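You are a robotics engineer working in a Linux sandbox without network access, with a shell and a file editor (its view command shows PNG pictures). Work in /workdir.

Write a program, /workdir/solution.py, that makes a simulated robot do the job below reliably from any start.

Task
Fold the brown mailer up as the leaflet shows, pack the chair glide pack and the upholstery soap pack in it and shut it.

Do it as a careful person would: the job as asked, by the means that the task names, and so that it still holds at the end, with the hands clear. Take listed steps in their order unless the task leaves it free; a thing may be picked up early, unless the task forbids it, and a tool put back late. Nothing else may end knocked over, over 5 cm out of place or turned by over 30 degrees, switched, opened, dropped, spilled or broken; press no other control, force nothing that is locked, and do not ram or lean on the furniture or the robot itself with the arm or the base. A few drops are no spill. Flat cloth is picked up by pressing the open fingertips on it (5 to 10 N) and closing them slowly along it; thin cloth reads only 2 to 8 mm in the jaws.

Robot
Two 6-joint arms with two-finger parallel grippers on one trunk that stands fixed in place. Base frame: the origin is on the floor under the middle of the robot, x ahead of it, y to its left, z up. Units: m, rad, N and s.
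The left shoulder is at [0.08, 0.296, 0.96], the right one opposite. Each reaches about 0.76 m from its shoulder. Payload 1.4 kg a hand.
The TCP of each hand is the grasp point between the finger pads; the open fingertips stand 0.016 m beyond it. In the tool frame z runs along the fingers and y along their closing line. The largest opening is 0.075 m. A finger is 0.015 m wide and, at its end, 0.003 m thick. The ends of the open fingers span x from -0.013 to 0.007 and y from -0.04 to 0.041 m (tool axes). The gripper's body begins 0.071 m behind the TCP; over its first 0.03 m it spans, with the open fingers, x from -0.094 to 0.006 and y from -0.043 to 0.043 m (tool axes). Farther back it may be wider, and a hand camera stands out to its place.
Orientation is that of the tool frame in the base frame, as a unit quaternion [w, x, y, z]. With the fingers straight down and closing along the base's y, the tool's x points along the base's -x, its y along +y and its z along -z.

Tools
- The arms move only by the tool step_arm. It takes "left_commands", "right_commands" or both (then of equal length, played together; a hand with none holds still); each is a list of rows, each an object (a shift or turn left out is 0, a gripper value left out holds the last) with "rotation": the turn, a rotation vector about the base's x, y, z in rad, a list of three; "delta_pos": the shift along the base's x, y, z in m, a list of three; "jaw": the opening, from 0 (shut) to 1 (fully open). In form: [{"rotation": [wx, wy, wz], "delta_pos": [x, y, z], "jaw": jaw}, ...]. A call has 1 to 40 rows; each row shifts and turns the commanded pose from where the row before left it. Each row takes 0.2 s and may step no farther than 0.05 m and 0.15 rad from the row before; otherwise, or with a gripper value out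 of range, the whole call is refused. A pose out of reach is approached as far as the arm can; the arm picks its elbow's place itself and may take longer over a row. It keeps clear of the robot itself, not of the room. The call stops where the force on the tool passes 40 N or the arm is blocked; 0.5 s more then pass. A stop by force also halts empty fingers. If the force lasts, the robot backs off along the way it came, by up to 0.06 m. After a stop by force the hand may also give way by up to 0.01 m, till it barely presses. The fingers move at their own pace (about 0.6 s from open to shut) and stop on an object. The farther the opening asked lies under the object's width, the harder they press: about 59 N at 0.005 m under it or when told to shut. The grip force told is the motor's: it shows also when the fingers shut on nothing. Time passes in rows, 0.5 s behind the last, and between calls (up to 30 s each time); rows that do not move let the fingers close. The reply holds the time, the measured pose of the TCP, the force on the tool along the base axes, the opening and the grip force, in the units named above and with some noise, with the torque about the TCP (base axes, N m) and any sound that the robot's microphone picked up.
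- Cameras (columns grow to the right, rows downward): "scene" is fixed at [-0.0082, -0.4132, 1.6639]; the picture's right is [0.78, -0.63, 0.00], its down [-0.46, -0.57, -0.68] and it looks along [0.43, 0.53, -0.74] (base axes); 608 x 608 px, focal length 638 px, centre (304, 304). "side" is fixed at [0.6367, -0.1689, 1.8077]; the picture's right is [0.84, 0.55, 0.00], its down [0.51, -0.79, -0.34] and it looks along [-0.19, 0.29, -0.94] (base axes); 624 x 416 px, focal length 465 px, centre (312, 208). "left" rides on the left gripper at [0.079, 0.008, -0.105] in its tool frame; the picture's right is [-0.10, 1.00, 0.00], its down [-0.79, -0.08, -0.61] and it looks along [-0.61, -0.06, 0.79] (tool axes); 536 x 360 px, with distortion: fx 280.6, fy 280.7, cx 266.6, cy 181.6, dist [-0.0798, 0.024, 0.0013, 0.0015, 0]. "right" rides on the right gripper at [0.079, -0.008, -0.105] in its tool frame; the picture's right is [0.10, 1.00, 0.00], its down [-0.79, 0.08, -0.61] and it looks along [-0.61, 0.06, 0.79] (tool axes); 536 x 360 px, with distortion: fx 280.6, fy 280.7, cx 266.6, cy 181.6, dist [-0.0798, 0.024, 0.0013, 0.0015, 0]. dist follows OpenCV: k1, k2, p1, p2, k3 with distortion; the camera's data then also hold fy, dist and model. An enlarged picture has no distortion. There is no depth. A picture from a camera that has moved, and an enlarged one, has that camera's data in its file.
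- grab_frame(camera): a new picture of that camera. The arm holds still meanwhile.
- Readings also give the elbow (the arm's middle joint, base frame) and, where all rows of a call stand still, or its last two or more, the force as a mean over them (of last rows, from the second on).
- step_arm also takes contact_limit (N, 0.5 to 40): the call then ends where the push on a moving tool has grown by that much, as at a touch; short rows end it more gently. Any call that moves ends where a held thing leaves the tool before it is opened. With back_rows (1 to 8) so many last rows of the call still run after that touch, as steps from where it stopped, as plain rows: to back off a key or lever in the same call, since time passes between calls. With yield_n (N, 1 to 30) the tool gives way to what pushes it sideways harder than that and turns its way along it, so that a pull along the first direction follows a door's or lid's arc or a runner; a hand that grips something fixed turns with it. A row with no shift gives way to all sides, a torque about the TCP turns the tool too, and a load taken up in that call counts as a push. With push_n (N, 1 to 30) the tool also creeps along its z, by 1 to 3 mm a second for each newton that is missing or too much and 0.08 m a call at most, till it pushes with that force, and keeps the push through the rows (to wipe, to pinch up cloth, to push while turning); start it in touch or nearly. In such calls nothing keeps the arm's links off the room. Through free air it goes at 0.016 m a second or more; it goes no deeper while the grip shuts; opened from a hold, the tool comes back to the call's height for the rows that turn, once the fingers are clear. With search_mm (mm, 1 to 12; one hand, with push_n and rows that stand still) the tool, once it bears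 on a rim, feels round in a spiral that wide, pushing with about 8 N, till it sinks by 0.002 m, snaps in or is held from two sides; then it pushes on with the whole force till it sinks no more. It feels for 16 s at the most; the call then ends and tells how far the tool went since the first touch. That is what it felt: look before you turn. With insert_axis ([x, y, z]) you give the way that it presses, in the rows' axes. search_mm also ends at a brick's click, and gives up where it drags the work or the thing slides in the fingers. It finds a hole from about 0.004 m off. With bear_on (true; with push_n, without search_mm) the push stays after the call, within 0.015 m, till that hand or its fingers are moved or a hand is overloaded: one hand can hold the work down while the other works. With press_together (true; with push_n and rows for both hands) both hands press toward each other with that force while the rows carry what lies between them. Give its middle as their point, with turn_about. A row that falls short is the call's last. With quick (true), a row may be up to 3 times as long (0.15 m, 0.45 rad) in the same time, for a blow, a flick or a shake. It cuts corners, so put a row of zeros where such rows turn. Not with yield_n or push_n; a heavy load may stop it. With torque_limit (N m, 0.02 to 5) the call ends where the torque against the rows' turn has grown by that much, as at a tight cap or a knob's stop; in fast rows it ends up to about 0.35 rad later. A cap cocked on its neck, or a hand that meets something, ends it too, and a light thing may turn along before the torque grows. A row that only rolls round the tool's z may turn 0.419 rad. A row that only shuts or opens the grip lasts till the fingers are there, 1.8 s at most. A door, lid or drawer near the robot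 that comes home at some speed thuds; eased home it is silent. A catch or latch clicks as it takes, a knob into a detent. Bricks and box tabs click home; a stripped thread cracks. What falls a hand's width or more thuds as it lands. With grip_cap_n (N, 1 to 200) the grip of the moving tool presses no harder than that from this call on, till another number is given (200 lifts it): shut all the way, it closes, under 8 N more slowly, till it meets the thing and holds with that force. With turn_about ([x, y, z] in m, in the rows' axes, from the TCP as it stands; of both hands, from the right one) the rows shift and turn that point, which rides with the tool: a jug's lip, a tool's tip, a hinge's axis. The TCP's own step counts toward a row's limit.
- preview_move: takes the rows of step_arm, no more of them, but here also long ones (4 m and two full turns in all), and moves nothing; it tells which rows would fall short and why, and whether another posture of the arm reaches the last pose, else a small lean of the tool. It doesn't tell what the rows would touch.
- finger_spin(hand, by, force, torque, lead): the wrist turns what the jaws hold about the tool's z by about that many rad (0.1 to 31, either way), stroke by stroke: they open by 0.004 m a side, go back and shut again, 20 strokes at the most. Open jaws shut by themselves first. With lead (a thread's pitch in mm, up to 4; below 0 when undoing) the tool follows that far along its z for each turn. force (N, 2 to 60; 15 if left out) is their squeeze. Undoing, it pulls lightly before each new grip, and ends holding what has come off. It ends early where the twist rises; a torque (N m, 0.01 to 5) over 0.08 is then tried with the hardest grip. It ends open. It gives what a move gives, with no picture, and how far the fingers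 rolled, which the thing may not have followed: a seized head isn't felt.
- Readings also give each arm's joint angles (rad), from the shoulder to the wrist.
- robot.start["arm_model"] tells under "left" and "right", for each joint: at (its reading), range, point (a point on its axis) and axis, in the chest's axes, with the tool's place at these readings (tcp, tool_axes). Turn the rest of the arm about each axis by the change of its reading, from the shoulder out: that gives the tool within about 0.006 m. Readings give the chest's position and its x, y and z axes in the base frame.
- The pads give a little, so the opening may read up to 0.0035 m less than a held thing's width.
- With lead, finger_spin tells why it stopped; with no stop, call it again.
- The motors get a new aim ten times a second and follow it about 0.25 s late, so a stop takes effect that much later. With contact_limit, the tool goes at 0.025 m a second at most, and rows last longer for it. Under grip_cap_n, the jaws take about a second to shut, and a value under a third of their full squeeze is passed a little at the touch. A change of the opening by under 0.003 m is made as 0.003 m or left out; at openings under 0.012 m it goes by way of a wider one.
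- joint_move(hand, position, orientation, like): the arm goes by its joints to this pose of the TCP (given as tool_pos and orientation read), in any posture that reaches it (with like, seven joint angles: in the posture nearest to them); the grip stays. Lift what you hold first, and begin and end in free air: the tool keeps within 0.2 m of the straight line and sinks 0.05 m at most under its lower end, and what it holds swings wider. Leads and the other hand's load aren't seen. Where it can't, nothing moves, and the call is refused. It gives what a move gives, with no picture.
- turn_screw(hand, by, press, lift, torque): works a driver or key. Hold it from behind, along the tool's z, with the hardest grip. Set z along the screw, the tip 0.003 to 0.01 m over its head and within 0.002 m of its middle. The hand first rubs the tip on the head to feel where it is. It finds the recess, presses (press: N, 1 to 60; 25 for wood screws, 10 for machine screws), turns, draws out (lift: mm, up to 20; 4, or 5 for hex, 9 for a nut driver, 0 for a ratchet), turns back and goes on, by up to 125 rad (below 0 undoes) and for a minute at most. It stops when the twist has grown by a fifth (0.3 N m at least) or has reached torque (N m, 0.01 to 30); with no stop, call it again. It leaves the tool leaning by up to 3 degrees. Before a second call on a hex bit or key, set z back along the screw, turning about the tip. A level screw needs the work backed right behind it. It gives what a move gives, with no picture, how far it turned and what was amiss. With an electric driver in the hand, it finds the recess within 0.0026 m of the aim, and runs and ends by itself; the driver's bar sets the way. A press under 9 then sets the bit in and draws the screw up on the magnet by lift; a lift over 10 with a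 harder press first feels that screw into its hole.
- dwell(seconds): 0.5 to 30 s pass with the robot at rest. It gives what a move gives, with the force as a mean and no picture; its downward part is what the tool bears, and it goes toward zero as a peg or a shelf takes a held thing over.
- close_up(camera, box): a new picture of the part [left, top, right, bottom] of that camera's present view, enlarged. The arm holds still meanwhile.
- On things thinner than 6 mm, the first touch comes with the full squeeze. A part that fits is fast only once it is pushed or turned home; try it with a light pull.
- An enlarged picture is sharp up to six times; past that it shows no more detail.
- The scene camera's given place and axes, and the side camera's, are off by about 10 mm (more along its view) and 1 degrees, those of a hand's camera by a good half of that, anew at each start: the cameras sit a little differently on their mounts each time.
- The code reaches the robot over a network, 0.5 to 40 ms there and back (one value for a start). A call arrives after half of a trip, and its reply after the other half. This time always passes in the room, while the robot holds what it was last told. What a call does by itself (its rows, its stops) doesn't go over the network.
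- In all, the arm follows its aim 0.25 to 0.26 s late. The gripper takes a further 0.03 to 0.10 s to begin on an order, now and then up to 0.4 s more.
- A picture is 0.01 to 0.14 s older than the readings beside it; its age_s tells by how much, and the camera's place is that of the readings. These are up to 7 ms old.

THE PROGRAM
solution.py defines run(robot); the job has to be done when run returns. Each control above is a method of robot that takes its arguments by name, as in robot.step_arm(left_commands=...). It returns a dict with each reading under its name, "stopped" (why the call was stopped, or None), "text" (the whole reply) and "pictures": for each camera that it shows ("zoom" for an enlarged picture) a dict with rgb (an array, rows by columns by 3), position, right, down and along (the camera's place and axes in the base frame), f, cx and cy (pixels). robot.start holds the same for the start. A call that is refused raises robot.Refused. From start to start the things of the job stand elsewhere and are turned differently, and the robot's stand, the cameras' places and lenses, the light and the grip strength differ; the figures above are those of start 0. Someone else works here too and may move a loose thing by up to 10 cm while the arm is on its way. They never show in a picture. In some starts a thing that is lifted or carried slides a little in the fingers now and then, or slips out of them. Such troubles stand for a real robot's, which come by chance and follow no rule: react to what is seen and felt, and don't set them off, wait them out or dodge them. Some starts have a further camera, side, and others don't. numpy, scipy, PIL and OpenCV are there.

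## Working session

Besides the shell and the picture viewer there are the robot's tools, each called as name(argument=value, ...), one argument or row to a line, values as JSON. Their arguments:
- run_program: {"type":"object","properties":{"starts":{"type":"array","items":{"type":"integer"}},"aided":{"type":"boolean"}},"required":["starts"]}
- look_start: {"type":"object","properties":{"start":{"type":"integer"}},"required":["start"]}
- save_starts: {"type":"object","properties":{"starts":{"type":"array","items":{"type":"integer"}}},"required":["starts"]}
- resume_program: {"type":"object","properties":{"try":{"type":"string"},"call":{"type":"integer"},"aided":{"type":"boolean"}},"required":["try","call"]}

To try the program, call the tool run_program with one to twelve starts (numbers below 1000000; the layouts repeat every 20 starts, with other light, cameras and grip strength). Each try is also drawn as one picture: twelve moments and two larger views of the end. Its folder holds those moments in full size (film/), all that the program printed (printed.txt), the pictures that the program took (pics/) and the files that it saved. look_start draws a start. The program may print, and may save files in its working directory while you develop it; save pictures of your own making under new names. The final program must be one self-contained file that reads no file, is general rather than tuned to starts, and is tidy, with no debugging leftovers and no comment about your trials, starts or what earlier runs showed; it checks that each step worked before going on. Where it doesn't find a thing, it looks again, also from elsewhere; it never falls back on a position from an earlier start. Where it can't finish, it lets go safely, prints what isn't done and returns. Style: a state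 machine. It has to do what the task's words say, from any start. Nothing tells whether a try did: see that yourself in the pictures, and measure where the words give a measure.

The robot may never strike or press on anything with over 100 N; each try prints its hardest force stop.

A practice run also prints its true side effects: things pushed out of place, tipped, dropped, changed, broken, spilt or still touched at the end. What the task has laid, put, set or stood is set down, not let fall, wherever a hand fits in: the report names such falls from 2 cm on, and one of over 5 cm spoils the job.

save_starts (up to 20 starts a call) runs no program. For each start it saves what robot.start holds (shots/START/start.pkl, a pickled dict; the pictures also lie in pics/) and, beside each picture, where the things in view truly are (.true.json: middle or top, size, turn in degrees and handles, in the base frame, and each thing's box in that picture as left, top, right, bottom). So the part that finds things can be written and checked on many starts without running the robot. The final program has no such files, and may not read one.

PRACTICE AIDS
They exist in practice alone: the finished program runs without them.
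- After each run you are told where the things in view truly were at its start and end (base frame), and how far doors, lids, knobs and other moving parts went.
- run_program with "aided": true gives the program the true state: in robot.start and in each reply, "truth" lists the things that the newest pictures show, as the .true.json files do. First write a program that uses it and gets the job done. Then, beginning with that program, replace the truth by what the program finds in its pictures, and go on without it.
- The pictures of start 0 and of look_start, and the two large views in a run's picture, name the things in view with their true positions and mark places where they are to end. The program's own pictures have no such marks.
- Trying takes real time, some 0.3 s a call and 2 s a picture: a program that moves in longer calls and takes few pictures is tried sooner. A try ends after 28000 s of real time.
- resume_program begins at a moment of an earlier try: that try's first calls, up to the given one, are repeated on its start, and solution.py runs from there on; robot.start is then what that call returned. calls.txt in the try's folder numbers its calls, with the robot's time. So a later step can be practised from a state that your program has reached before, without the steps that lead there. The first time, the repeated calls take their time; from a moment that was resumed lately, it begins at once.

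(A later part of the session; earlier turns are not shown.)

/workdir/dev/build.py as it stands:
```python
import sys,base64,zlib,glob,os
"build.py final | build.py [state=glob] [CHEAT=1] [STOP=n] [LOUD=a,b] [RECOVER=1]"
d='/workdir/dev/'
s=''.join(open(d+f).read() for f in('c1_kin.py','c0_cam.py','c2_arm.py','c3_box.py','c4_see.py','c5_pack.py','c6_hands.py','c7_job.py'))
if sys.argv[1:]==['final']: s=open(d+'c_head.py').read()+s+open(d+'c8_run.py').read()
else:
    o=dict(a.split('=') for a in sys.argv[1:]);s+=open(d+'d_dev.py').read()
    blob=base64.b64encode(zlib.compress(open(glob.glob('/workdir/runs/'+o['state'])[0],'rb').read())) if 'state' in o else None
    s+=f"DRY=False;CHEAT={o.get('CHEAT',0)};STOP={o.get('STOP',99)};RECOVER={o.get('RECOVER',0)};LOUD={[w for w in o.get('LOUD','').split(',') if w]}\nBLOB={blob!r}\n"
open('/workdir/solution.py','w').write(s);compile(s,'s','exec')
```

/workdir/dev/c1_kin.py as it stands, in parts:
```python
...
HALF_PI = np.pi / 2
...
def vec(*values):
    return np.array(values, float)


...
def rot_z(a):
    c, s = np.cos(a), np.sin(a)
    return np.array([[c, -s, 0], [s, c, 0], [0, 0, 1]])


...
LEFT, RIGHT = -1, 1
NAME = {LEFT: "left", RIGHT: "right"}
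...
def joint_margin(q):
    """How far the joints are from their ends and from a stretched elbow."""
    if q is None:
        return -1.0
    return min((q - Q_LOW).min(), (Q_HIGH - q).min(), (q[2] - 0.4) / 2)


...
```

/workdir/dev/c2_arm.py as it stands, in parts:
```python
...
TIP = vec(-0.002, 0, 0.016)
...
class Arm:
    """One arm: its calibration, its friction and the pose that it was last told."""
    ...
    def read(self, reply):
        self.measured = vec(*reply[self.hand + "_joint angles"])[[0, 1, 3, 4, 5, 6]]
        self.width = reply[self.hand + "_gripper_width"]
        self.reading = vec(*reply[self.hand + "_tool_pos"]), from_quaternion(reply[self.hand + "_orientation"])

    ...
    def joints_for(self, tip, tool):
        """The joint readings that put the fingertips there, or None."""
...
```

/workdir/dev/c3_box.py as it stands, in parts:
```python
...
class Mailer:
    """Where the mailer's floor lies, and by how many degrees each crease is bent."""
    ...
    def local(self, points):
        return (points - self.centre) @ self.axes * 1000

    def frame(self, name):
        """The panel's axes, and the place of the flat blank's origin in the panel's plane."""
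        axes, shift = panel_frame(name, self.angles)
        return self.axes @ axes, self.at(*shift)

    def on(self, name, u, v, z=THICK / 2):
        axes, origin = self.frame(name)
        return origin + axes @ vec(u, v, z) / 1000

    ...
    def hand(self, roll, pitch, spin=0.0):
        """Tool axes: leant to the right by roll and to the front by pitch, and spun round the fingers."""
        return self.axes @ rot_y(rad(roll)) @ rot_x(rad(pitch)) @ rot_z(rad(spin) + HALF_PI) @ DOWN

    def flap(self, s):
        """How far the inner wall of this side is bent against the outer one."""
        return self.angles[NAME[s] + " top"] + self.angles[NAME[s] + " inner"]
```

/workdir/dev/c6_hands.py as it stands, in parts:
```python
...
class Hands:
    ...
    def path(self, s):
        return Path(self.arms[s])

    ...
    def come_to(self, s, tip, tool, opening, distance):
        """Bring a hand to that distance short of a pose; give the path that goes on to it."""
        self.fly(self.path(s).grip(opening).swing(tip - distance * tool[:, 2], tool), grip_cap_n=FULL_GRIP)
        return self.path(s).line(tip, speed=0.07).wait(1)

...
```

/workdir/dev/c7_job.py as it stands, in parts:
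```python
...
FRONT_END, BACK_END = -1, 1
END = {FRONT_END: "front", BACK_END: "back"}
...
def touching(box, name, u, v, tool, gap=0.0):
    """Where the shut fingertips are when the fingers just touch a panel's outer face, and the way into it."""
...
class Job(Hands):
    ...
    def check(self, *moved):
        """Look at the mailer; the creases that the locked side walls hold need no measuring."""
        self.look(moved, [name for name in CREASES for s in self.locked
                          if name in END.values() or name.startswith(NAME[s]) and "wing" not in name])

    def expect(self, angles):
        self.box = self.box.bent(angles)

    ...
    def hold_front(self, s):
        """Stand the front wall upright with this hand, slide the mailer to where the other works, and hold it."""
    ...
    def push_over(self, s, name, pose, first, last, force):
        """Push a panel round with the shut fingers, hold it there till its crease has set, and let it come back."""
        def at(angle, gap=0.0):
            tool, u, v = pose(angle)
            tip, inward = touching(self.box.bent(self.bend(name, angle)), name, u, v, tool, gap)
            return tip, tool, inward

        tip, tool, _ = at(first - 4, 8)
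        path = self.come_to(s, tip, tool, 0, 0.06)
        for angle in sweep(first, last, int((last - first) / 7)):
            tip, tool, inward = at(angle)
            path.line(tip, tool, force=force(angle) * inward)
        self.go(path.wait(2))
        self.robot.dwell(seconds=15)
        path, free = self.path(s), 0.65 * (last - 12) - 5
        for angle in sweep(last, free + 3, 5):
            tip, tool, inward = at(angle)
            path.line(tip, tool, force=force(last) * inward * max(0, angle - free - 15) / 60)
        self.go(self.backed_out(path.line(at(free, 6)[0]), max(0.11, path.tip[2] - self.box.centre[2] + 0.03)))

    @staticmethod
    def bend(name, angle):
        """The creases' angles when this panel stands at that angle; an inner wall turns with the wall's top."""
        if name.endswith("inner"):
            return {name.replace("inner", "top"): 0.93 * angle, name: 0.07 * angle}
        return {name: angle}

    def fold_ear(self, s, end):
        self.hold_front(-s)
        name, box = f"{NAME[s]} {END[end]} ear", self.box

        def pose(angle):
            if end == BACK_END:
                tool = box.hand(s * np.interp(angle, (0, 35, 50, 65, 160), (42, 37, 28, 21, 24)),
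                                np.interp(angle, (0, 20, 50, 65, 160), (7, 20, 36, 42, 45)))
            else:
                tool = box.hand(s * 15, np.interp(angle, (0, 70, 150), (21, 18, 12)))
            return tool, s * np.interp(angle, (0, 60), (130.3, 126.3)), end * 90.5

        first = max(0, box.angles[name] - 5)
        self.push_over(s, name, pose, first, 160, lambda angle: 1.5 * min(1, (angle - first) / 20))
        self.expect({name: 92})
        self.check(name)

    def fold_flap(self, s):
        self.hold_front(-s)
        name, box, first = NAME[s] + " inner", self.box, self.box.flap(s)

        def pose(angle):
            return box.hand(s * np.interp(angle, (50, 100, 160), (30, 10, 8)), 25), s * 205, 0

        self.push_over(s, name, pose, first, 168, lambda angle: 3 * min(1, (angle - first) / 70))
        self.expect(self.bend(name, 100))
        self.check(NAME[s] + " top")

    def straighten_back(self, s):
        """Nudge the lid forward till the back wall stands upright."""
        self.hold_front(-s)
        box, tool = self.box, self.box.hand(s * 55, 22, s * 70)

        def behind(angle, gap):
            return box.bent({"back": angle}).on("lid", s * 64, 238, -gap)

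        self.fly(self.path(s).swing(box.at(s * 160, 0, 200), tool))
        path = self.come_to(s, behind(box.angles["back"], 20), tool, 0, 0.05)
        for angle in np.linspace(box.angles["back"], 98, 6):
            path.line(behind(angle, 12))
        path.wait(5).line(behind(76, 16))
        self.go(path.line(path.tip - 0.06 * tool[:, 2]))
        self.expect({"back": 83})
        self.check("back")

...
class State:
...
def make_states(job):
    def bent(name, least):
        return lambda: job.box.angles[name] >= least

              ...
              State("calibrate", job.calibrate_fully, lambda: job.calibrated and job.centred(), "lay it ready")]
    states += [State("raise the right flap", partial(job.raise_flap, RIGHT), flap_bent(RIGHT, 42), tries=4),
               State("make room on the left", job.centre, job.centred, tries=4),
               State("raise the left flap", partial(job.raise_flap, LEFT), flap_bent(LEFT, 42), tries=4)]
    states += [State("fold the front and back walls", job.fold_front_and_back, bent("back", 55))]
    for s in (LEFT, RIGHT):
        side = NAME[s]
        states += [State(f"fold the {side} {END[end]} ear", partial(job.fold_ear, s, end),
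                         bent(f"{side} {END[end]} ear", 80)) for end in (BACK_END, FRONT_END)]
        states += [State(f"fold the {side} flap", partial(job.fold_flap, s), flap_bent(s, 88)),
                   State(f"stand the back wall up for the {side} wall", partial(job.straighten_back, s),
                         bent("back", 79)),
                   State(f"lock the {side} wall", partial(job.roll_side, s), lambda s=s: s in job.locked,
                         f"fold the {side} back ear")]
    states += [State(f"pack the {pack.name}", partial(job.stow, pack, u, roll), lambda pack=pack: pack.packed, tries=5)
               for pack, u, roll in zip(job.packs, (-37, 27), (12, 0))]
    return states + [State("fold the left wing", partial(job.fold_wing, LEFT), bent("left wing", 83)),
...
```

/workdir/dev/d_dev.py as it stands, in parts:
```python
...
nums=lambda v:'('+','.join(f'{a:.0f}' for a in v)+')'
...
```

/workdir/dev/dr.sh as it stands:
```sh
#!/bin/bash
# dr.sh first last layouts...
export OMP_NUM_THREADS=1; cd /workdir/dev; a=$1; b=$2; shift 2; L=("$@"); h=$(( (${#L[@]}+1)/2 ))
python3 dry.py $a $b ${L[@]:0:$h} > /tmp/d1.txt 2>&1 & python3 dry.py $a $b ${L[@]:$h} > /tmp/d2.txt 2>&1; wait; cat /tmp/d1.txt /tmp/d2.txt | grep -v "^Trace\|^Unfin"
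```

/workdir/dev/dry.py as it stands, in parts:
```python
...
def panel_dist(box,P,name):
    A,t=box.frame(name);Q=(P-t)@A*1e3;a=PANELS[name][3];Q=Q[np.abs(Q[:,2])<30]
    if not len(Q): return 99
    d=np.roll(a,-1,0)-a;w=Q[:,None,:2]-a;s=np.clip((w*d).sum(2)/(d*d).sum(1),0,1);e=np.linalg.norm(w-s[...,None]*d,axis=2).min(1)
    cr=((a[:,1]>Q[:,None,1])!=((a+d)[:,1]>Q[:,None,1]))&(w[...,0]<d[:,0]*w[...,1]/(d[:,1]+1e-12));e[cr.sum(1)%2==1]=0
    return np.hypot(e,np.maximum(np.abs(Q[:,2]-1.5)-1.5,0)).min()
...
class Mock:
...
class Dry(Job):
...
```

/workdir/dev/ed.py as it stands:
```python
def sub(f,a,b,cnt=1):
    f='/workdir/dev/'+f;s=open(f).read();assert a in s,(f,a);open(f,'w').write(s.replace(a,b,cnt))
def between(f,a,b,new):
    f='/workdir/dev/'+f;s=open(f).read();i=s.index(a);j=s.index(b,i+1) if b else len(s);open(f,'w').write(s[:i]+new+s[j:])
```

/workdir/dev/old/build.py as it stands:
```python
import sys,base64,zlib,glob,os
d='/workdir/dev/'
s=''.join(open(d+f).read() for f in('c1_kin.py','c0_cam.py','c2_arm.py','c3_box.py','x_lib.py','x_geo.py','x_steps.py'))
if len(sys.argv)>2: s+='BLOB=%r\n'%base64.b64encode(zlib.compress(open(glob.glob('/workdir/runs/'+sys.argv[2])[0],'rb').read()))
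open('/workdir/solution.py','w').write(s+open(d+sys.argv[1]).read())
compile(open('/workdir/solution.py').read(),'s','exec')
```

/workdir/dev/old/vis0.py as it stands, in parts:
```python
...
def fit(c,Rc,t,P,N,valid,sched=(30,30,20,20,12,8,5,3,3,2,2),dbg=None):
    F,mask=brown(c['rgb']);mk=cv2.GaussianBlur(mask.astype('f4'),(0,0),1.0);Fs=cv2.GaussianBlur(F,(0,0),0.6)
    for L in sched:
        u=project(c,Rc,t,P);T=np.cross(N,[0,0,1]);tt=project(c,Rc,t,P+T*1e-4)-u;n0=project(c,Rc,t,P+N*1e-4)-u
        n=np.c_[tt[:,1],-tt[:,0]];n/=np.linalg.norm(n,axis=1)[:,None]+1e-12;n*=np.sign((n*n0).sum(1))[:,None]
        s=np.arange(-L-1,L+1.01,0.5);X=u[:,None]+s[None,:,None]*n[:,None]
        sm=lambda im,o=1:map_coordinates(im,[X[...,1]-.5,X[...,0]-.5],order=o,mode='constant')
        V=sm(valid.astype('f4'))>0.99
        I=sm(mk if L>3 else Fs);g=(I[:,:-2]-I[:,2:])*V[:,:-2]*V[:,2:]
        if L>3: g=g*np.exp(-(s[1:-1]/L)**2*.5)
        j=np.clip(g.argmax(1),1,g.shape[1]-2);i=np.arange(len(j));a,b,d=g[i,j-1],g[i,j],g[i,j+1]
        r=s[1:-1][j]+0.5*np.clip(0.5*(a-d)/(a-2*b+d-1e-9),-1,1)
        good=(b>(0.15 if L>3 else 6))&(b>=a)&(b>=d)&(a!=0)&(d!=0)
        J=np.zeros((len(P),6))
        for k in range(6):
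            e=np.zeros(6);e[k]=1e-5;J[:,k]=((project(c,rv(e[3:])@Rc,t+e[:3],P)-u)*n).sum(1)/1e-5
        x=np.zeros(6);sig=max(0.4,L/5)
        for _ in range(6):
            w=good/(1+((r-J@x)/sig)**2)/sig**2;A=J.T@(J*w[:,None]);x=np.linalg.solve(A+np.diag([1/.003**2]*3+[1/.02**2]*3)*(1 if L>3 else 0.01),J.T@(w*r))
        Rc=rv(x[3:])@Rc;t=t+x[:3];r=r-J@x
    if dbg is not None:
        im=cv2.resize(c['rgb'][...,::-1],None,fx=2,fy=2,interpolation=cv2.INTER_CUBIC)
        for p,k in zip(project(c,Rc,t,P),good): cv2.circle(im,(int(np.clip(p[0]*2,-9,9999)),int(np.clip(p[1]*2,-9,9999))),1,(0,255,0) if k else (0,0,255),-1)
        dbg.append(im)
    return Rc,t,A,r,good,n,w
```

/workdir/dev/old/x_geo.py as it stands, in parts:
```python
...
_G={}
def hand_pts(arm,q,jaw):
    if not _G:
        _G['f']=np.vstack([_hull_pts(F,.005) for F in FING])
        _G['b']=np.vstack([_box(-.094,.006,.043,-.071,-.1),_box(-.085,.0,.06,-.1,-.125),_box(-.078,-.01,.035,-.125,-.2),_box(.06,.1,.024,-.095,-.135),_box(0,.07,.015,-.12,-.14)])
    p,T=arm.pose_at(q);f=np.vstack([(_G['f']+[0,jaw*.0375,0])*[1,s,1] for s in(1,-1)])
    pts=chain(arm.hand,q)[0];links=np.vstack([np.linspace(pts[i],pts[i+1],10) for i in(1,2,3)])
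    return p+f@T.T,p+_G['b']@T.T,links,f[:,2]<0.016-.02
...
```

View /workdir/v/a.png

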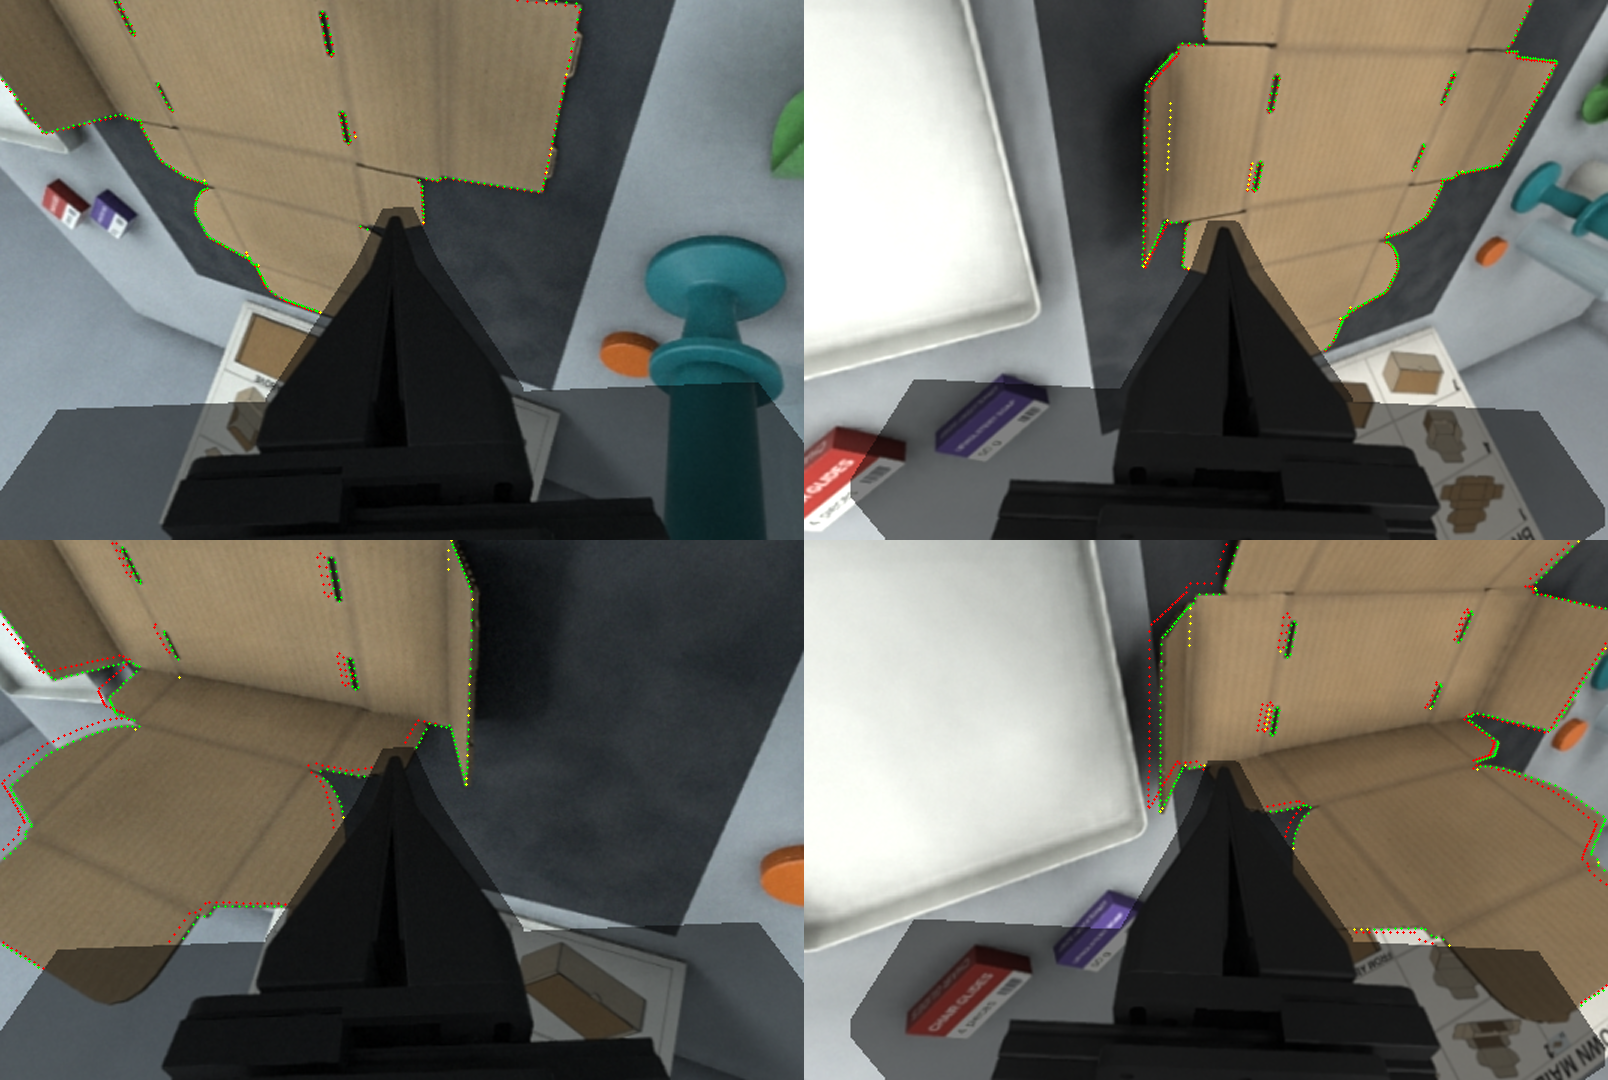

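resume_program(
  try="066_start10",
  call=123,
  aided=true,
)

```text
start 10: the program ran to its end; ended at 602 s after 61 calls; force stops 0; side effects: mailer front is still touched; picture: runs/067_start10/film.png
truly, at the start (base frame, m): brown mailer middle [0.357, 0.26, 0.741], turned -91.0 degrees; chair glide pack middle [0.608, -0.143, 0.749], turned 125.0 degrees; brown mailer inside top [0.361, 0.26, 0.743], turned -91.0 degrees; upholstery soap pack middle [0.599, -0.032, 0.749], turned 128.0 degrees; brown mailer left outer wall middle [0.358, 0.385, 0.741], turned to -0.0 degrees (shut 90.0, open 0.0); brown mailer left front ear middle [0.271, 0.376, 0.741], turned to -0.0 degrees (shut 90.0, open 0.0); brown mailer left wall top middle [0.358, 0.42, 0.741], turned to 0.0 degrees (shut 90.0, open 0.0); brown mailer front wall middle [0.269, 0.261, 0.741], turned to 0.0 degrees (shut 90.0, open 0.0); brown mailer left back ear middle [0.444, 0.374, 0.741], turned to 0.0 degrees (shut 90.0, open 0.0); brown mailer back wall middle [0.445, 0.259, 0.741], turned to -0.0 degrees (shut 90.0, open 0.0); brown mailer left inner wall middle [0.359, 0.454, 0.741], turned to 0.0 degrees (shut 90.0, open 0.0); brown mailer left lid wing middle [0.532, 0.363, 0.741], turned to 0.0 degrees (shut 90.0, open 0.0); brown mailer right outer wall middle [0.355, 0.135, 0.741], turned to -0.0 degrees (shut 90.0, open 0.0); brown mailer lid middle [0.531, 0.258, 0.741], turned to -0.0 degrees (shut 90.0, open 0.0); brown mailer right front ear middle [0.269, 0.146, 0.741], turned to -0.0 degrees (shut 90.0, open 0.0); brown mailer right back ear middle [0.442, 0.144, 0.741], turned to 0.0 degrees (shut 90.0, open 0.0)
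truly, at the end (base frame, m): brown mailer middle [0.437, 0.202, 0.742], turned -89.0 degrees; chair glide pack middle [0.608, -0.143, 0.749], turned 125.0 degrees; brown mailer inside top [0.441, 0.202, 0.744], turned -89.0 degrees; upholstery soap pack middle [0.599, -0.032, 0.749], turned 128.0 degrees; brown mailer right front ear middle [0.384, 0.086, 0.773], turned to 1.0 degrees (shut 90.0, open 0.0); brown mailer front wall middle [0.381, 0.201, 0.774], turned to 89.2 degrees (shut 90.0, open 0.0); brown mailer right outer wall middle [0.44, 0.077, 0.743], turned to 0.8 degrees (shut 90.0, open 0.0); brown mailer right wall top middle [0.441, 0.042, 0.744], turned to 6.3 degrees (shut 90.0, open 0.0); brown mailer right back ear middle [0.498, 0.089, 0.772], turned to -1.0 degrees (shut 90.0, open 0.0); brown mailer left lid wing middle [0.496, 0.309, 0.86], turned to 1.1 degrees (shut 90.0, open 0.0); brown mailer back wall middle [0.495, 0.204, 0.773], turned to 87.7 degrees (shut 90.0, open 0.0); brown mailer right inner wall middle [0.442, 0.023, 0.771], turned to 51.8 degrees (shut 90.0, open 0.0); brown mailer left wall top middle [0.436, 0.292, 0.806], turned to 82.0 degrees (shut 90.0, open 0.0); brown mailer right lid wing middle [0.501, 0.099, 0.86], turned to 0.0 degrees (shut 90.0, open 0.0); brown mailer lid middle [0.499, 0.204, 0.859], turned to 0.7 degrees (shut 90.0, open 0.0); brown mailer left front ear middle [0.404, 0.292, 0.773], turned to 89.5 degrees (shut 90.0, open 0.0)
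truly, parts that move: brown mailer left outer wall turns from 90 (shut) to 0 (open) degrees: -0 at the start, -1.7 to 89.9 on the way, 89.6 at the end; brown mailer left front ear turns from 90 (shut) to 0 (open) degrees: -0 at the start, -0 to 157 on the way, 89.5 at the end; brown mailer left wall top turns from 90 (shut) to 0 (open) degrees: 0 at the start, 0 to 152.8 on the way, 82 at the end; brown mailer front wall turns from 90 (shut) to 0 (open) degrees: 0 at the start, 0 to 91.6 on the way, 89.2 at the end; brown mailer left back ear turns from 90 (shut) to 0 (open) degrees: 0 at the start, -10.1 to 138.1 on the way, 89.5 at the end; brown mailer back wall turns from 90 (shut) to 0 (open) degrees: -0 at the start, -0.7 to 141 on the way, 87.7 at the end; brown mailer left inner wall turns from 90 (shut) to 0 (open) degrees: 0 at the start, 0 to 106.6 on the way, 97.3 at the end; brown mailer left lid wing turns from 90 (shut) to 0 (open) degrees: 0 at the start, 0 to 11.2 on the way, 1.1 at the end
30 lw=11
    l(-130,-32,117) d(-2,7,7) f(1,-0,-1) w0 B=82 lw=1
    l(-195,-20,137) d(0,-0,2) f(0,-0,-1) w0
  look31 308/362 moved(18,-5)y-1.0 F=94 lbe=17 li=-1 | err(0,-0)y0.2 rfe:1 rt:7 ri:52 lt:52 li:10
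[7] fold the left back ear call 138 t441
    l(-173,65,78) d(-2,-0,1) f(0,0,-0) w0 lbe=17
    l(-63,53,45) d(-4,8,7) f(1,1,-1) w0 B=65 L=-1 lbe=136 lt=49
    l(-130,-37,114) d(-2,7,4) f(-0,-2,1) w0 lbe=82
    l(-194,-18,136) d(1,2,1) f(-0,0,0) w0
  look32 310/357 moved(1,2)y-1.4 B=65 lbe=87 lt=58 | err(-1,-1)y-0.2 rfe:1 rt:6 ri:52 lbe:82 lt:49 li:8
[8] fold the left front ear call 146 t477
    l(-145,-98,93) d(-2,0,1) f(0,1,-2) w0 rbe=-1
    l(-66,-31,33) d(-4,-4,-0) f(1,-1,-1) w0 lfe=157
    l(-122,-35,111) d(-2,7,1) f(0,-1,-0) w0 lfe=94
    l(-194,-19,137) d(1,1,2) f(0,-0,-0) w0
  look33 282/340 moved(0,-1)y1.1 lfe=99 lt=52 | err(1,0)y-0.1 rfe:1 rt:6 ri:52 lfe:94
[9] fold the left flap call 154 t512
    l(-227,-24,74) d(2,1,-0) f(-0,-0,1) w0
    l(-114,-1,17) d(-4,-1,-0) f(1,0,-3) w0 lfe=104 lbe=101 lt=152 li=18
    l(-176,-24,111) d(-3,4,1) f(0,-0,-0) w0 lfe=94 lbe=82 lt=92 li=10
    l(-194,-19,137) d(1,1,2) f(-0,-0,-0) w0
  look34 276/335 moved(-1,0)y0.1 lt=82 li=27 | err(-0,1)y-0.0 rfe:1 rt:6 ri:52 lt:92 li:10
[10] stand the back wall up for the left wall call 162 t545
    l(-158,2,200) d(2,2,-0) f(-0,-1,0) w0
    l(-102,138,183) d(-0,3,1) f(-1,-1,0) w0
    l(-111,103,202) d(-1,4,-2) f(-0,-1,0) w0 B=83 L=1
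    l(-194,-18,137) d(1,2,2) f(0,-0,-0) w0
  look35 253/301 moved(1,0)y-0.1 B=83 lt=77 li=34 | err(1,1)y-0.1 B:83 rfe:1 rt:6 ri:52 lt:92 li:10
[11] lock the left wall call 169 t565
    l(-182,-41,86) d(0,1,-0) f(0,-0,-0) w75
    r(51,-59,38) d(11,5,4) f(-4,-1,-5) w2 F=90 ro=2
    l(-127,-1,32) d(-2,-1,1) f(1,1,-0) w75
    l(-73,3,78) d(-4,3,2) f(3,0,-1) w75 r(52,-58,34) d(14,6,5) f(-3,-0,-13) w2 lbe=95 lo=88 lt=81
    l(-76,-10,6) d(-2,-10,-2) f(1,2,-11) w41 lbe=89 li=67
  stop stopped in row 6 (left hand): the held thing left the tool; the commanded pose is now the 
    l(-84,-9,6) d(-2,-9,-2) f(0,2,-5) w26 lfe=90 lt=89 li=75
    l(-93,-7,8) d(-2,-7,-0) f(1,2,-4) w8 lt=74 li=107
    l(-93,-7,8) d(-2,-7,-0) f(1,2,-4) w8
    l(-92,-7,8) d(-2,-7,-0) f(1,2,-4) w8
  heard click, click
    l(-91,-0,11) d(-0,-0,2) f(0,1,-3) w27 B=88 lt=82 li=97
    l(-93,-56,121) d(-1,3,1) f(0,-0,-1) w27
    l(-195,-20,134) d(-0,-0,-1) f(-0,0,1) w0
  look36 245/314 moved(-1,3)y0.0 rfe=0 rw=-4 ro=5 rt=18 ri=33 | err(0,0)y-0.1 tilt1 rt:6 ri:52
HALT
calls 184 t602 real 317
```

```bash
cd /workdir/runs/067_start10; head -22 printed.txt; ls
```

```text
[7] fold the left back ear call 123 t0
    r(77,-113,59) d(0,-3,-0) f(-1,1,-1) w41
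    r(37,-75,34) d(-13,10,17) f(1,-2,-1) w2 F=54 B=79
  pinch 2.3 (-13,10,17)
    r(41,-53,35) d(-9,3,6) f(2,-1,-6) w2 F=89
    r(45,-46,35) d(-5,10,5) f(1,-2,-11) w2
    l(-193,-20,135) d(2,0,0) f(-0,0,0) w0
  look30 372/418 moved(-4,12)y-1.4 rt=47 ri=7 lt=58 li=3 | err(2,-3)y0.2 rt:6 ri:51 lt:52 li:10
    l(-169,82,73) d(-0,0,-1) f(-1,1,1) w0
    l(-102,66,48) d(-44,18,9) f(8,4,-4) w0 F=92 B=89 lbe=30 lw=11
    l(-130,-32,117) d(-2,7,7) f(1,-0,-1) w0 B=82 lw=1
    l(-195,-20,137) d(0,-0,2) f(0,-0,-1) w0
  look31 308/362 moved(18,-5)y-1.0 F=94 lbe=17 li=-1 | err(0,-0)y0.2 rfe:1 rt:7 ri:52 lt:52 li:10
[7] fold the left back ear call 138 t441
    l(-173,65,78) d(-2,-0,1) f(0,0,-0) w0 lbe=17
    l(-63,53,45) d(-4,8,7) f(1,1,-1) w0 B=65 L=-1 lbe=136 lt=49
    l(-130,-37,114) d(-2,7,4) f(-0,-2,1) w0 lbe=82
    l(-194,-18,136) d(1,2,1) f(-0,0,0) w0
  look32 310/357 moved(1,2)y-1.4 B=65 lbe=87 lt=58 | err(-1,-1)y-0.2 rfe:1 rt:6 ri:52 lbe:82 lt:49 li:8
[8] fold the left front ear call 146 t477
    l(-145,-98,93) d(-2,0,1) f(0,1,-2) w0 rbe=-1
    l(-66,-31,33) d(-4,-4,-0) f(1,-1,-1) w0 lfe=157
030.look
031.look
032.look
033.look
034.look
035.look
036.look
138.state
146.state
154.state
162.state
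169.state
calls.txt
film
film.png
pics
printed.txt
solution.py
```

```bash
cd /workdir/dev; cat > opt.py <<'EOF'
import sys;_a=sys.argv;sys.argv=['x','0','0']
exec(open('dry.py').read());Arm.joints_for=_jf;sys.argv=_a
m=Mock(10);job=Dry(m);job.box=Mailer(vec(0,0,.74),np.eye(3));hand_pts(job.arms[LEFT],job.arms[LEFT].q,0)
def cloud(tip,tool,jaw=0):
    p=tip-tool@TIP;f=np.vstack([(_G['f']+[0,jaw/2000,0])*[1,s,1] for s in(1,-1)]);return p+np.vstack([f,_G['b']])@tool.T
def sdist(box,P,name):
    return panel_dist(box,P,name)
EOF
cat > t.py <<'EOF'
exec(open('opt.py').read())
s=LEFT;name='left back ear'
for B in(70,78,84):
  box=Mailer(vec(.425,.1,.74),rot_z(-HALF_PI)).bent({'back':B,'front':90,'left top':58,'right top':58});print('B',B)
  for angle in(-4,0,7,14,21,28,35,42,50,57,65,80,100,130,160):
    tool=box.hand(s*np.interp(angle,(0,35,50,65,160),(42,37,28,21,24)),np.interp(angle,(0,20,50,65,160),(7,20,36,42,45)))
    b=box.bent({name:angle});tip,_=touching(b,name,s*np.interp(angle,(0,60),(130.3,126.3)),90.5,tool,8*(angle<0));P=cloud(tip,tool)
    print('  ',angle,nums(box.local(tip)),{n:round(panel_dist(b,P,n)) for n in('left wing','lid','left inner','left front ear','front')})
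EOF
OMP_NUM_THREADS=1 python3 t.py
```

```text
B 70
   -4 (-128,95,24) {'left wing': 20, 'lid': 56, 'left inner': 26, 'left front ear': 99, 'front': 99}
   0 (-130,84,28) {'left wing': 23, 'lid': 56, 'left inner': 16, 'left front ear': 85, 'front': 111}
   7 (-132,80,29) {'left wing': 24, 'lid': 56, 'left inner': 8, 'left front ear': 69, 'front': 95}
   14 (-132,75,31) {'left wing': 27, 'lid': 56, 'left inner': 6, 'left front ear': 59, 'front': 86}
   21 (-133,71,32) {'left wing': 29, 'lid': 56, 'left inner': 8, 'left front ear': 50, 'front': 77}
   28 (-132,65,35) {'left wing': 28, 'lid': 55, 'left inner': 11, 'left front ear': 44, 'front': 69}
   35 (-130,60,36) {'left wing': 26, 'lid': 54, 'left inner': 13, 'left front ear': 40, 'front': 63}
   42 (-128,56,38) {'left wing': 24, 'lid': 52, 'left inner': 19, 'left front ear': 36, 'front': 55}
   50 (-124,50,40) {'left wing': 28, 'lid': 50, 'left inner': 19, 'left front ear': 33, 'front': 47}
   57 (-121,46,41) {'left wing': 34, 'lid': 48, 'left inner': 22, 'left front ear': 31, 'front': 41}
   65 (-116,42,43) {'left wing': 39, 'lid': 47, 'left inner': 27, 'left front ear': 30, 'front': 36}
   80 (-103,36,45) {'left wing': 99, 'lid': 99, 'left inner': 43, 'left front ear': 32, 'front': 35}
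   100 (-88,34,46) {'left wing': 99, 'lid': 99, 'left inner': 99, 'left front ear': 31, 'front': 36}
   130 (-70,40,44) {'left wing': 36, 'lid': 34, 'left inner': 99, 'left front ear': 24, 'front': 25}
   160 (-58,53,39) {'left wing': 22, 'lid': 19, 'left inner': 99, 'left front ear': 12, 'front': 11}
B 78
   -4 (-129,88,29) {'left wing': 19, 'lid': 55, 'left inner': 21, 'left front ear': 99, 'front': 99}
   0 (-130,78,32) {'left wing': 22, 'lid': 55, 'left inner': 12, 'left front ear': 80, 'front': 106}
   7 (-131,73,33) {'left wing': 23, 'lid': 55, 'left inner': 8, 'left front ear': 70, 'front': 96}
   14 (-132,69,34) {'left wing': 24, 'lid': 56, 'left inner': 9, 'left front ear': 60, 'front': 87}
   21 (-132,64,35) {'left wing': 25, 'lid': 55, 'left inner': 10, 'left front ear': 52, 'front': 78}
   28 (-131,59,36) {'left wing': 27, 'lid': 55, 'left inner': 12, 'left front ear': 46, 'front': 71}
   35 (-130,54,37) {'left wing': 26, 'lid': 53, 'left inner': 14, 'left front ear': 42, 'front': 64}
   42 (-128,50,38) {'left wing': 20, 'lid': 52, 'left inner': 18, 'left front ear': 39, 'front': 57}
   50 (-125,45,39) {'left wing': 19, 'lid': 50, 'left inner': 18, 'left front ear': 35, 'front': 49}
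   57 (-121,41,40) {'left wing': 24, 'lid': 48, 'left inner': 20, 'left front ear': 33, 'front': 44}
   65 (-116,36,41) {'left wing': 33, 'lid': 46, 'left inner': 25, 'left front ear': 33, 'front': 38}
   80 (-103,30,42) {'left wing': 99, 'lid': 99, 'left inner': 39, 'left front ear': 42, 'front': 48}
   100 (-88,28,42) {'left wing': 99, 'lid': 99, 'left inner': 99, 'left front ear': 36, 'front': 42}
   130 (-70,34,41) {'left wing': 33, 'lid': 31, 'left inner': 99, 'left front ear': 30, 'front': 31}
   160 (-58,47,38) {'left wing': 18, 'lid': 17, 'left inner': 99, 'left front ear': 17, 'front': 17}
B 84
   -4 (-129,84,33) {'left wing': 18, 'lid': 55, 'left inner': 18, 'left front ear': 88, 'front': 113}
   0 (-130,73,34) {'left wing': 21, 'lid': 54, 'left inner': 10, 'left front ear': 80, 'front': 106}
   7 (-131,68,34) {'left wing': 21, 'lid': 55, 'left inner': 10, 'left front ear': 70, 'front': 96}
   14 (-131,64,35) {'left wing': 22, 'lid': 55, 'left inner': 10, 'left front ear': 61, 'front': 87}
   21 (-131,59,35) {'left wing': 22, 'lid': 55, 'left inner': 11, 'left front ear': 53, 'front': 78}
   28 (-130,54,36) {'left wing': 23, 'lid': 54, 'left inner': 13, 'left front ear': 48, 'front': 71}
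   35 (-129,49,36) {'left wing': 24, 'lid': 53, 'left inner': 14, 'left front ear': 44, 'front': 66}
   42 (-127,46,37) {'left wing': 19, 'lid': 52, 'left inner': 17, 'left front ear': 40, 'front': 58}
   50 (-124,41,37) {'left wing': 13, 'lid': 50, 'left inner': 17, 'left front ear': 37, 'front': 50}
   57 (-121,37,38) {'left wing': 16, 'lid': 48, 'left inner': 18, 'left front ear': 34, 'front': 45}
   65 (-116,32,38) {'left wing': 24, 'lid': 45, 'left inner': 23, 'left front ear': 45, 'front': 50}
   80 (-103,26,39) {'left wing': 99, 'lid': 99, 'left inner': 37, 'left front ear': 33, 'front': 37}
   100 (-88,24,39) {'left wing': 99, 'lid': 99, 'left inner': 99, 'left front ear': 27, 'front': 31}
   130 (-70,30,38) {'left wing': 28, 'lid': 27, 'left inner': 99, 'left front ear': 27, 'front': 32}
   160 (-58,43,37) {'left wing': 16, 'lid': 15, 'left inner': 99, 'left front ear': 21, 'front': 21}
```

```bash
cd /workdir/dev; cat > t.py <<'EOF'
exec(open('opt.py').read())
import itertools
from multiprocessing import Pool
_G['f']=_G['f'][::2];_G['b']=_G['b'][::2]
A=[-4,8,20,32,44,56,68,85,110,135,160];R=np.arange(10,55,6);Pi=np.arange(0,56,6);S=np.arange(-60,61,20)
Bs=lambda a:np.interp(a,(0,25,60,90,160),(80,88,89,80,68))
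name='left back ear'
def ev(a):
    angle,v=a;out=np.zeros((len(R),len(Pi),len(S)));why={}
    b=Mailer(vec(.425,.1,.74),rot_z(-HALF_PI)).bent({'back':Bs(angle),'front':90,'left top':45,'left inner':17,name:angle})
    for (i,r),(j,p),(k,sp) in itertools.product(enumerate(R),enumerate(Pi),enumerate(S)):
        tool=b.hand(-r,p,-sp);tip,_=touching(b,name,-np.interp(angle,(0,60),(130.3,126.3)),v,tool,8*(angle<0));P=cloud(tip,tool);d={}
        d['J']=min(300*joint_margin(job.arms[LEFT].joints_for(tip+[0,y,0],tool)) for y in(-.08,.115))+10
        if d['J']>5:
            d.update({n:panel_dist(b,P,n)+o for n,o in(('left wing',-6),('lid',0),('left inner',4),('left front ear',4),('front',4))})
            d['tab']=1e3*(P[:,2].min()-.74)+3;d['plate']=1e3*np.hypot(np.maximum(P[:,0]-.17,0),np.maximum(np.abs(P[:,2]-.87)-.02,0)).min()+3
            d['slip']=60-np.abs(b.frame(name)[0].T@(tip-b.on(name,0,0,0))*1e3)[2]*2
        n=min(d,key=d.get);out[i,j,k]=d[n];why[i,j,k]=n
    return out,why
from scipy.ndimage import maximum_filter
for v in(90.5,100):
    E=Pool(2).map(ev,[(a,v) for a in A]);best=[E[0][0]]
    for e,_ in E[1:]: best.append(np.minimum(e,maximum_filter(best[-1],(3,5,3),mode='constant',cval=-99)))
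    idx=np.unravel_index((best[-1]+.01*E[-1][0]).argmax(),best[-1].shape);path=[idx]
    for t in range(len(A)-2,-1,-1):
        c=[(best[t][x]+.05*E[t][0][x]-.3*np.abs(np.subtract(x,idx)).sum(),x) for x in itertools.product(*[range(max(0,i-w),min(n,i+w+1)) for i,w,n in zip(idx,(1,2,1),best[0].shape)])];idx=max(c)[1];path.append(idx)
    print('v',v,best[-1].max())
    for a,x,(e,w) in zip(A,path[::-1],E): print('  ',a,R[x[0]],Pi[x[1]],S[x[2]],round(e[x]),w[x],'| max',round(e.max()))
EOF
time OMP_NUM_THREADS=1 python3 t.py
```

```text
v 90.5 15.099371057472286
   -4 46 6 0 19 slip | max 19
   8 40 6 0 15 left inner | max 17
   20 34 18 -20 15 left wing | max 15
   32 28 30 -20 15 left wing | max 19
   44 28 30 -20 18 left wing | max 21
   56 22 42 -20 18 left inner | max 23
   68 16 48 0 26 left wing | max 28
   85 10 42 20 34 front | max 38
   110 10 36 40 38 front | max 42
   135 10 36 60 32 front | max 35
   160 10 36 60 22 lid | max 22
v 100 19.383301567761585
   -4 46 6 -40 22 left wing | max 24
   8 40 18 -20 20 left inner | max 20
   20 34 30 -20 21 left wing | max 21
   32 28 36 -20 19 left wing | max 22
   44 22 48 -20 19 left inner | max 25
   56 22 48 -20 21 left wing | max 26
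   68 22 48 0 25 left wing | max 31
   85 16 42 20 42 front | max 48
   110 10 36 40 47 slip | max 50
   135 10 42 60 30 left wing | max 30
   160 10 42 60 19 lid | max 19
real	1m7.985s
user	2m5.251s
sys	0m0.318s
```

```bash
cd /workdir/dev; python3 - <<'EOF'
from ed import *
sub('c7_job.py','''            tool, u, v = pose(angle)
            tip, inward = touching(self.box.bent(self.bend(name, angle)), name, u, v, tool, gap)
''','''            angles, u, v, tool = pose(angle)
            tip, inward = touching(self.box.bent(angles), name, u, v, tool, gap)
''')
between('c7_job.py','    @staticmethod','    def straighten_back','''    def fold_ear(self, s, end):
        self.hold_front(-s)
        name, box = f"{NAME[s]} {END[end]} ear", self.box
        back = box.angles["back"]

        def front_pose(angle):
            tool = box.hand(s * 15, np.interp(angle, (0, 70, 150), (21, 18, 12)))
            return {name: angle}, s * np.interp(angle, (0, 60), (130.3, 126.3)), -90.5, tool

        def back_pose(angle):
            """The hand winds between the wing and the flap, and a loose back wall gives way to it."""
            roll, pitch, spin = (np.interp(angle, (-4, 8, 20, 32, 45, 68, 100, 160), values) for values in (
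                (45, 40, 34, 28, 23, 21, 20, 22), (7, 18, 29, 36, 45, 47, 43, 45), (-25, -22, -20, -20, -20, -5, 10, 15)))
            give = 0 if self.locked else np.interp(angle, (0, 25, 60, 90, 160), (0, 7, 7, 0, -9))
            return ({name: angle, "back": min(back + give, 89)}, s * np.interp(angle, (0, 60), (130.3, 126.3)), 97,
                    box.hand(s * roll, pitch, s * spin))

        first = max(0, box.angles[name] - 5)
        self.push_over(s, name, back_pose if end == BACK_END else front_pose, first, 160,
                       lambda angle: 1.5 * min(1, (angle - first) / 20))
        self.expect({name: 90, "back": back if self.locked or end == FRONT_END else 65})
        self.check(name)

    def fold_flap(self, s):
        self.hold_front(-s)
        top, inner, box = NAME[s] + " top", NAME[s] + " inner", self.box
        first, kink = box.flap(s), box.angles[inner]

        def pose(angle):
            return ({top: angle - kink, inner: kink}, s * 205, 0,
                    box.hand(s * np.interp(angle, (50, 100, 160), (30, 10, 8)), 25))

        self.push_over(s, inner, pose, first, 168, lambda angle: 3 * min(1, (angle - first) / 70))
        self.expect({top: 102 - kink})
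        self.check(top)

''')
sub('c7_job.py','''bent(f"{side} {END[end]} ear", 80))''','''bent(f"{side} {END[end]} ear", 78))''')
EOF
python3 build.py; cat > t.py <<'EOF'
exec(open('opt.py').read())
s=LEFT;name='left back ear'
for B,act in((80,None),):
  box=Mailer(vec(.425,.1,.74),rot_z(-HALF_PI)).bent({'back':B,'front':90,'left top':45,'left inner':17});job.box=box;job.hold_front=lambda s:0;job.check=lambda *a:0
  def po(s,name,pose,*a):
    for angle in(-4,0,7,14,21,28,35,42,50,57,65,80,100,130,160):
        an,u,v,tool=pose(angle);b=box.bent(an);tip,_=touching(b,name,u,v,tool,8*(angle<0));P=cloud(tip,tool)
        print('  ',angle,nums(box.local(tip)),[round(panel_dist(b,P,n)) for n in('left wing','lid','left inner','left front ear','front')])
  job.push_over=po;job.fold_ear(LEFT,BACK_END)
EOF
OMP_NUM_THREADS=1 python3 t.py; ./dr.sh 7 17 10 3;  python3 build.py state='066*/123.state' LOUD=back\ ear,lock,pack,wing,tuck,shut
```

```text
   -4 (-129,88,37) [26, 50, 17, 99, 99]
   0 (-130,77,39) [25, 49, 13, 81, 101]
   7 (-131,71,40) [25, 49, 13, 67, 86]
   14 (-132,65,41) [26, 49, 14, 53, 70]
   21 (-131,58,42) [27, 49, 16, 44, 56]
   28 (-130,52,42) [27, 49, 16, 39, 48]
   35 (-129,49,42) [27, 49, 14, 34, 41]
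   42 (-128,44,43) [28, 50, 13, 30, 35]
   50 (-125,40,43) [25, 49, 15, 31, 35]
   57 (-121,35,43) [23, 47, 17, 35, 36]
   65 (-116,32,44) [28, 44, 22, 38, 51]
   80 (-104,28,46) [99, 99, 41, 36, 40]
   100 (-88,29,48) [99, 99, 99, 41, 40]
   130 (-71,38,49) [32, 30, 99, 25, 31]
   160 (-58,55,45) [24, 17, 99, 6, 12]
10 [0.486 0.294] 615 s [7] r:plate=7 l:roller=2 l:armroller=9 [8] l:plate=10 [14] r:tray=8 [16] r:tray=10 
      
3 [0.382 0.098] 618 s [9] l:roller=10 
      
```

```bash
cd /workdir/dev; python3 - <<'EOF'
from ed import *
sub('c7_job.py',"(45, 40, 34, 28, 23, 21, 20, 22), (7, 18, 29, 36, 45, 47, 43, 45), (-25, -22, -20, -20, -20, -5, 10, 15)","(39, 37, 33, 28, 23, 21, 20, 21), (9, 18, 29, 36, 45, 47, 43, 41), (-15, -18, -20, -20, -20, -5, 10, 15)")
sub('c7_job.py',"path = self.come_to(s, tip, tool, 0, 0.06)","path = self.come_to(s, tip, tool, 0, 0.055)")
EOF
python3 build.py; OMP_NUM_THREADS=1 python3 t.py; ./dr.sh 7 8 10 21 1 9;  python3 build.py state='066*/123.state' LOUD=back\ ear,lock,pack,wing,tuck,shut
```

```text
   -4 (-129,88,37) [13, 51, 21, 88, 111]
   0 (-130,77,39) [18, 50, 17, 74, 94]
   7 (-131,71,40) [21, 50, 16, 64, 83]
   14 (-131,65,41) [23, 50, 16, 53, 68]
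   21 (-131,58,42) [25, 49, 17, 44, 55]
   28 (-130,52,42) [26, 49, 17, 39, 48]
   35 (-129,49,42) [27, 49, 14, 34, 41]
   42 (-128,44,43) [28, 50, 13, 30, 35]
   50 (-125,40,43) [25, 49, 15, 31, 35]
   57 (-121,35,43) [23, 47, 17, 35, 36]
   65 (-116,32,44) [28, 44, 22, 38, 51]
   80 (-104,28,46) [99, 99, 41, 36, 40]
   100 (-88,29,48) [99, 99, 99, 41, 40]
   130 (-71,38,49) [32, 30, 99, 26, 32]
   160 (-58,54,45) [23, 16, 99, 11, 14]
10 [0.486 0.294] 357 s [7] r:plate=7 
      
21 [0.52  0.294] 362 s [7] r:plate=7 
      
1 [0.482 0.246] 352 s [7] r:plate=12 
      
9 [0.534 0.146] 353 s  
      
```

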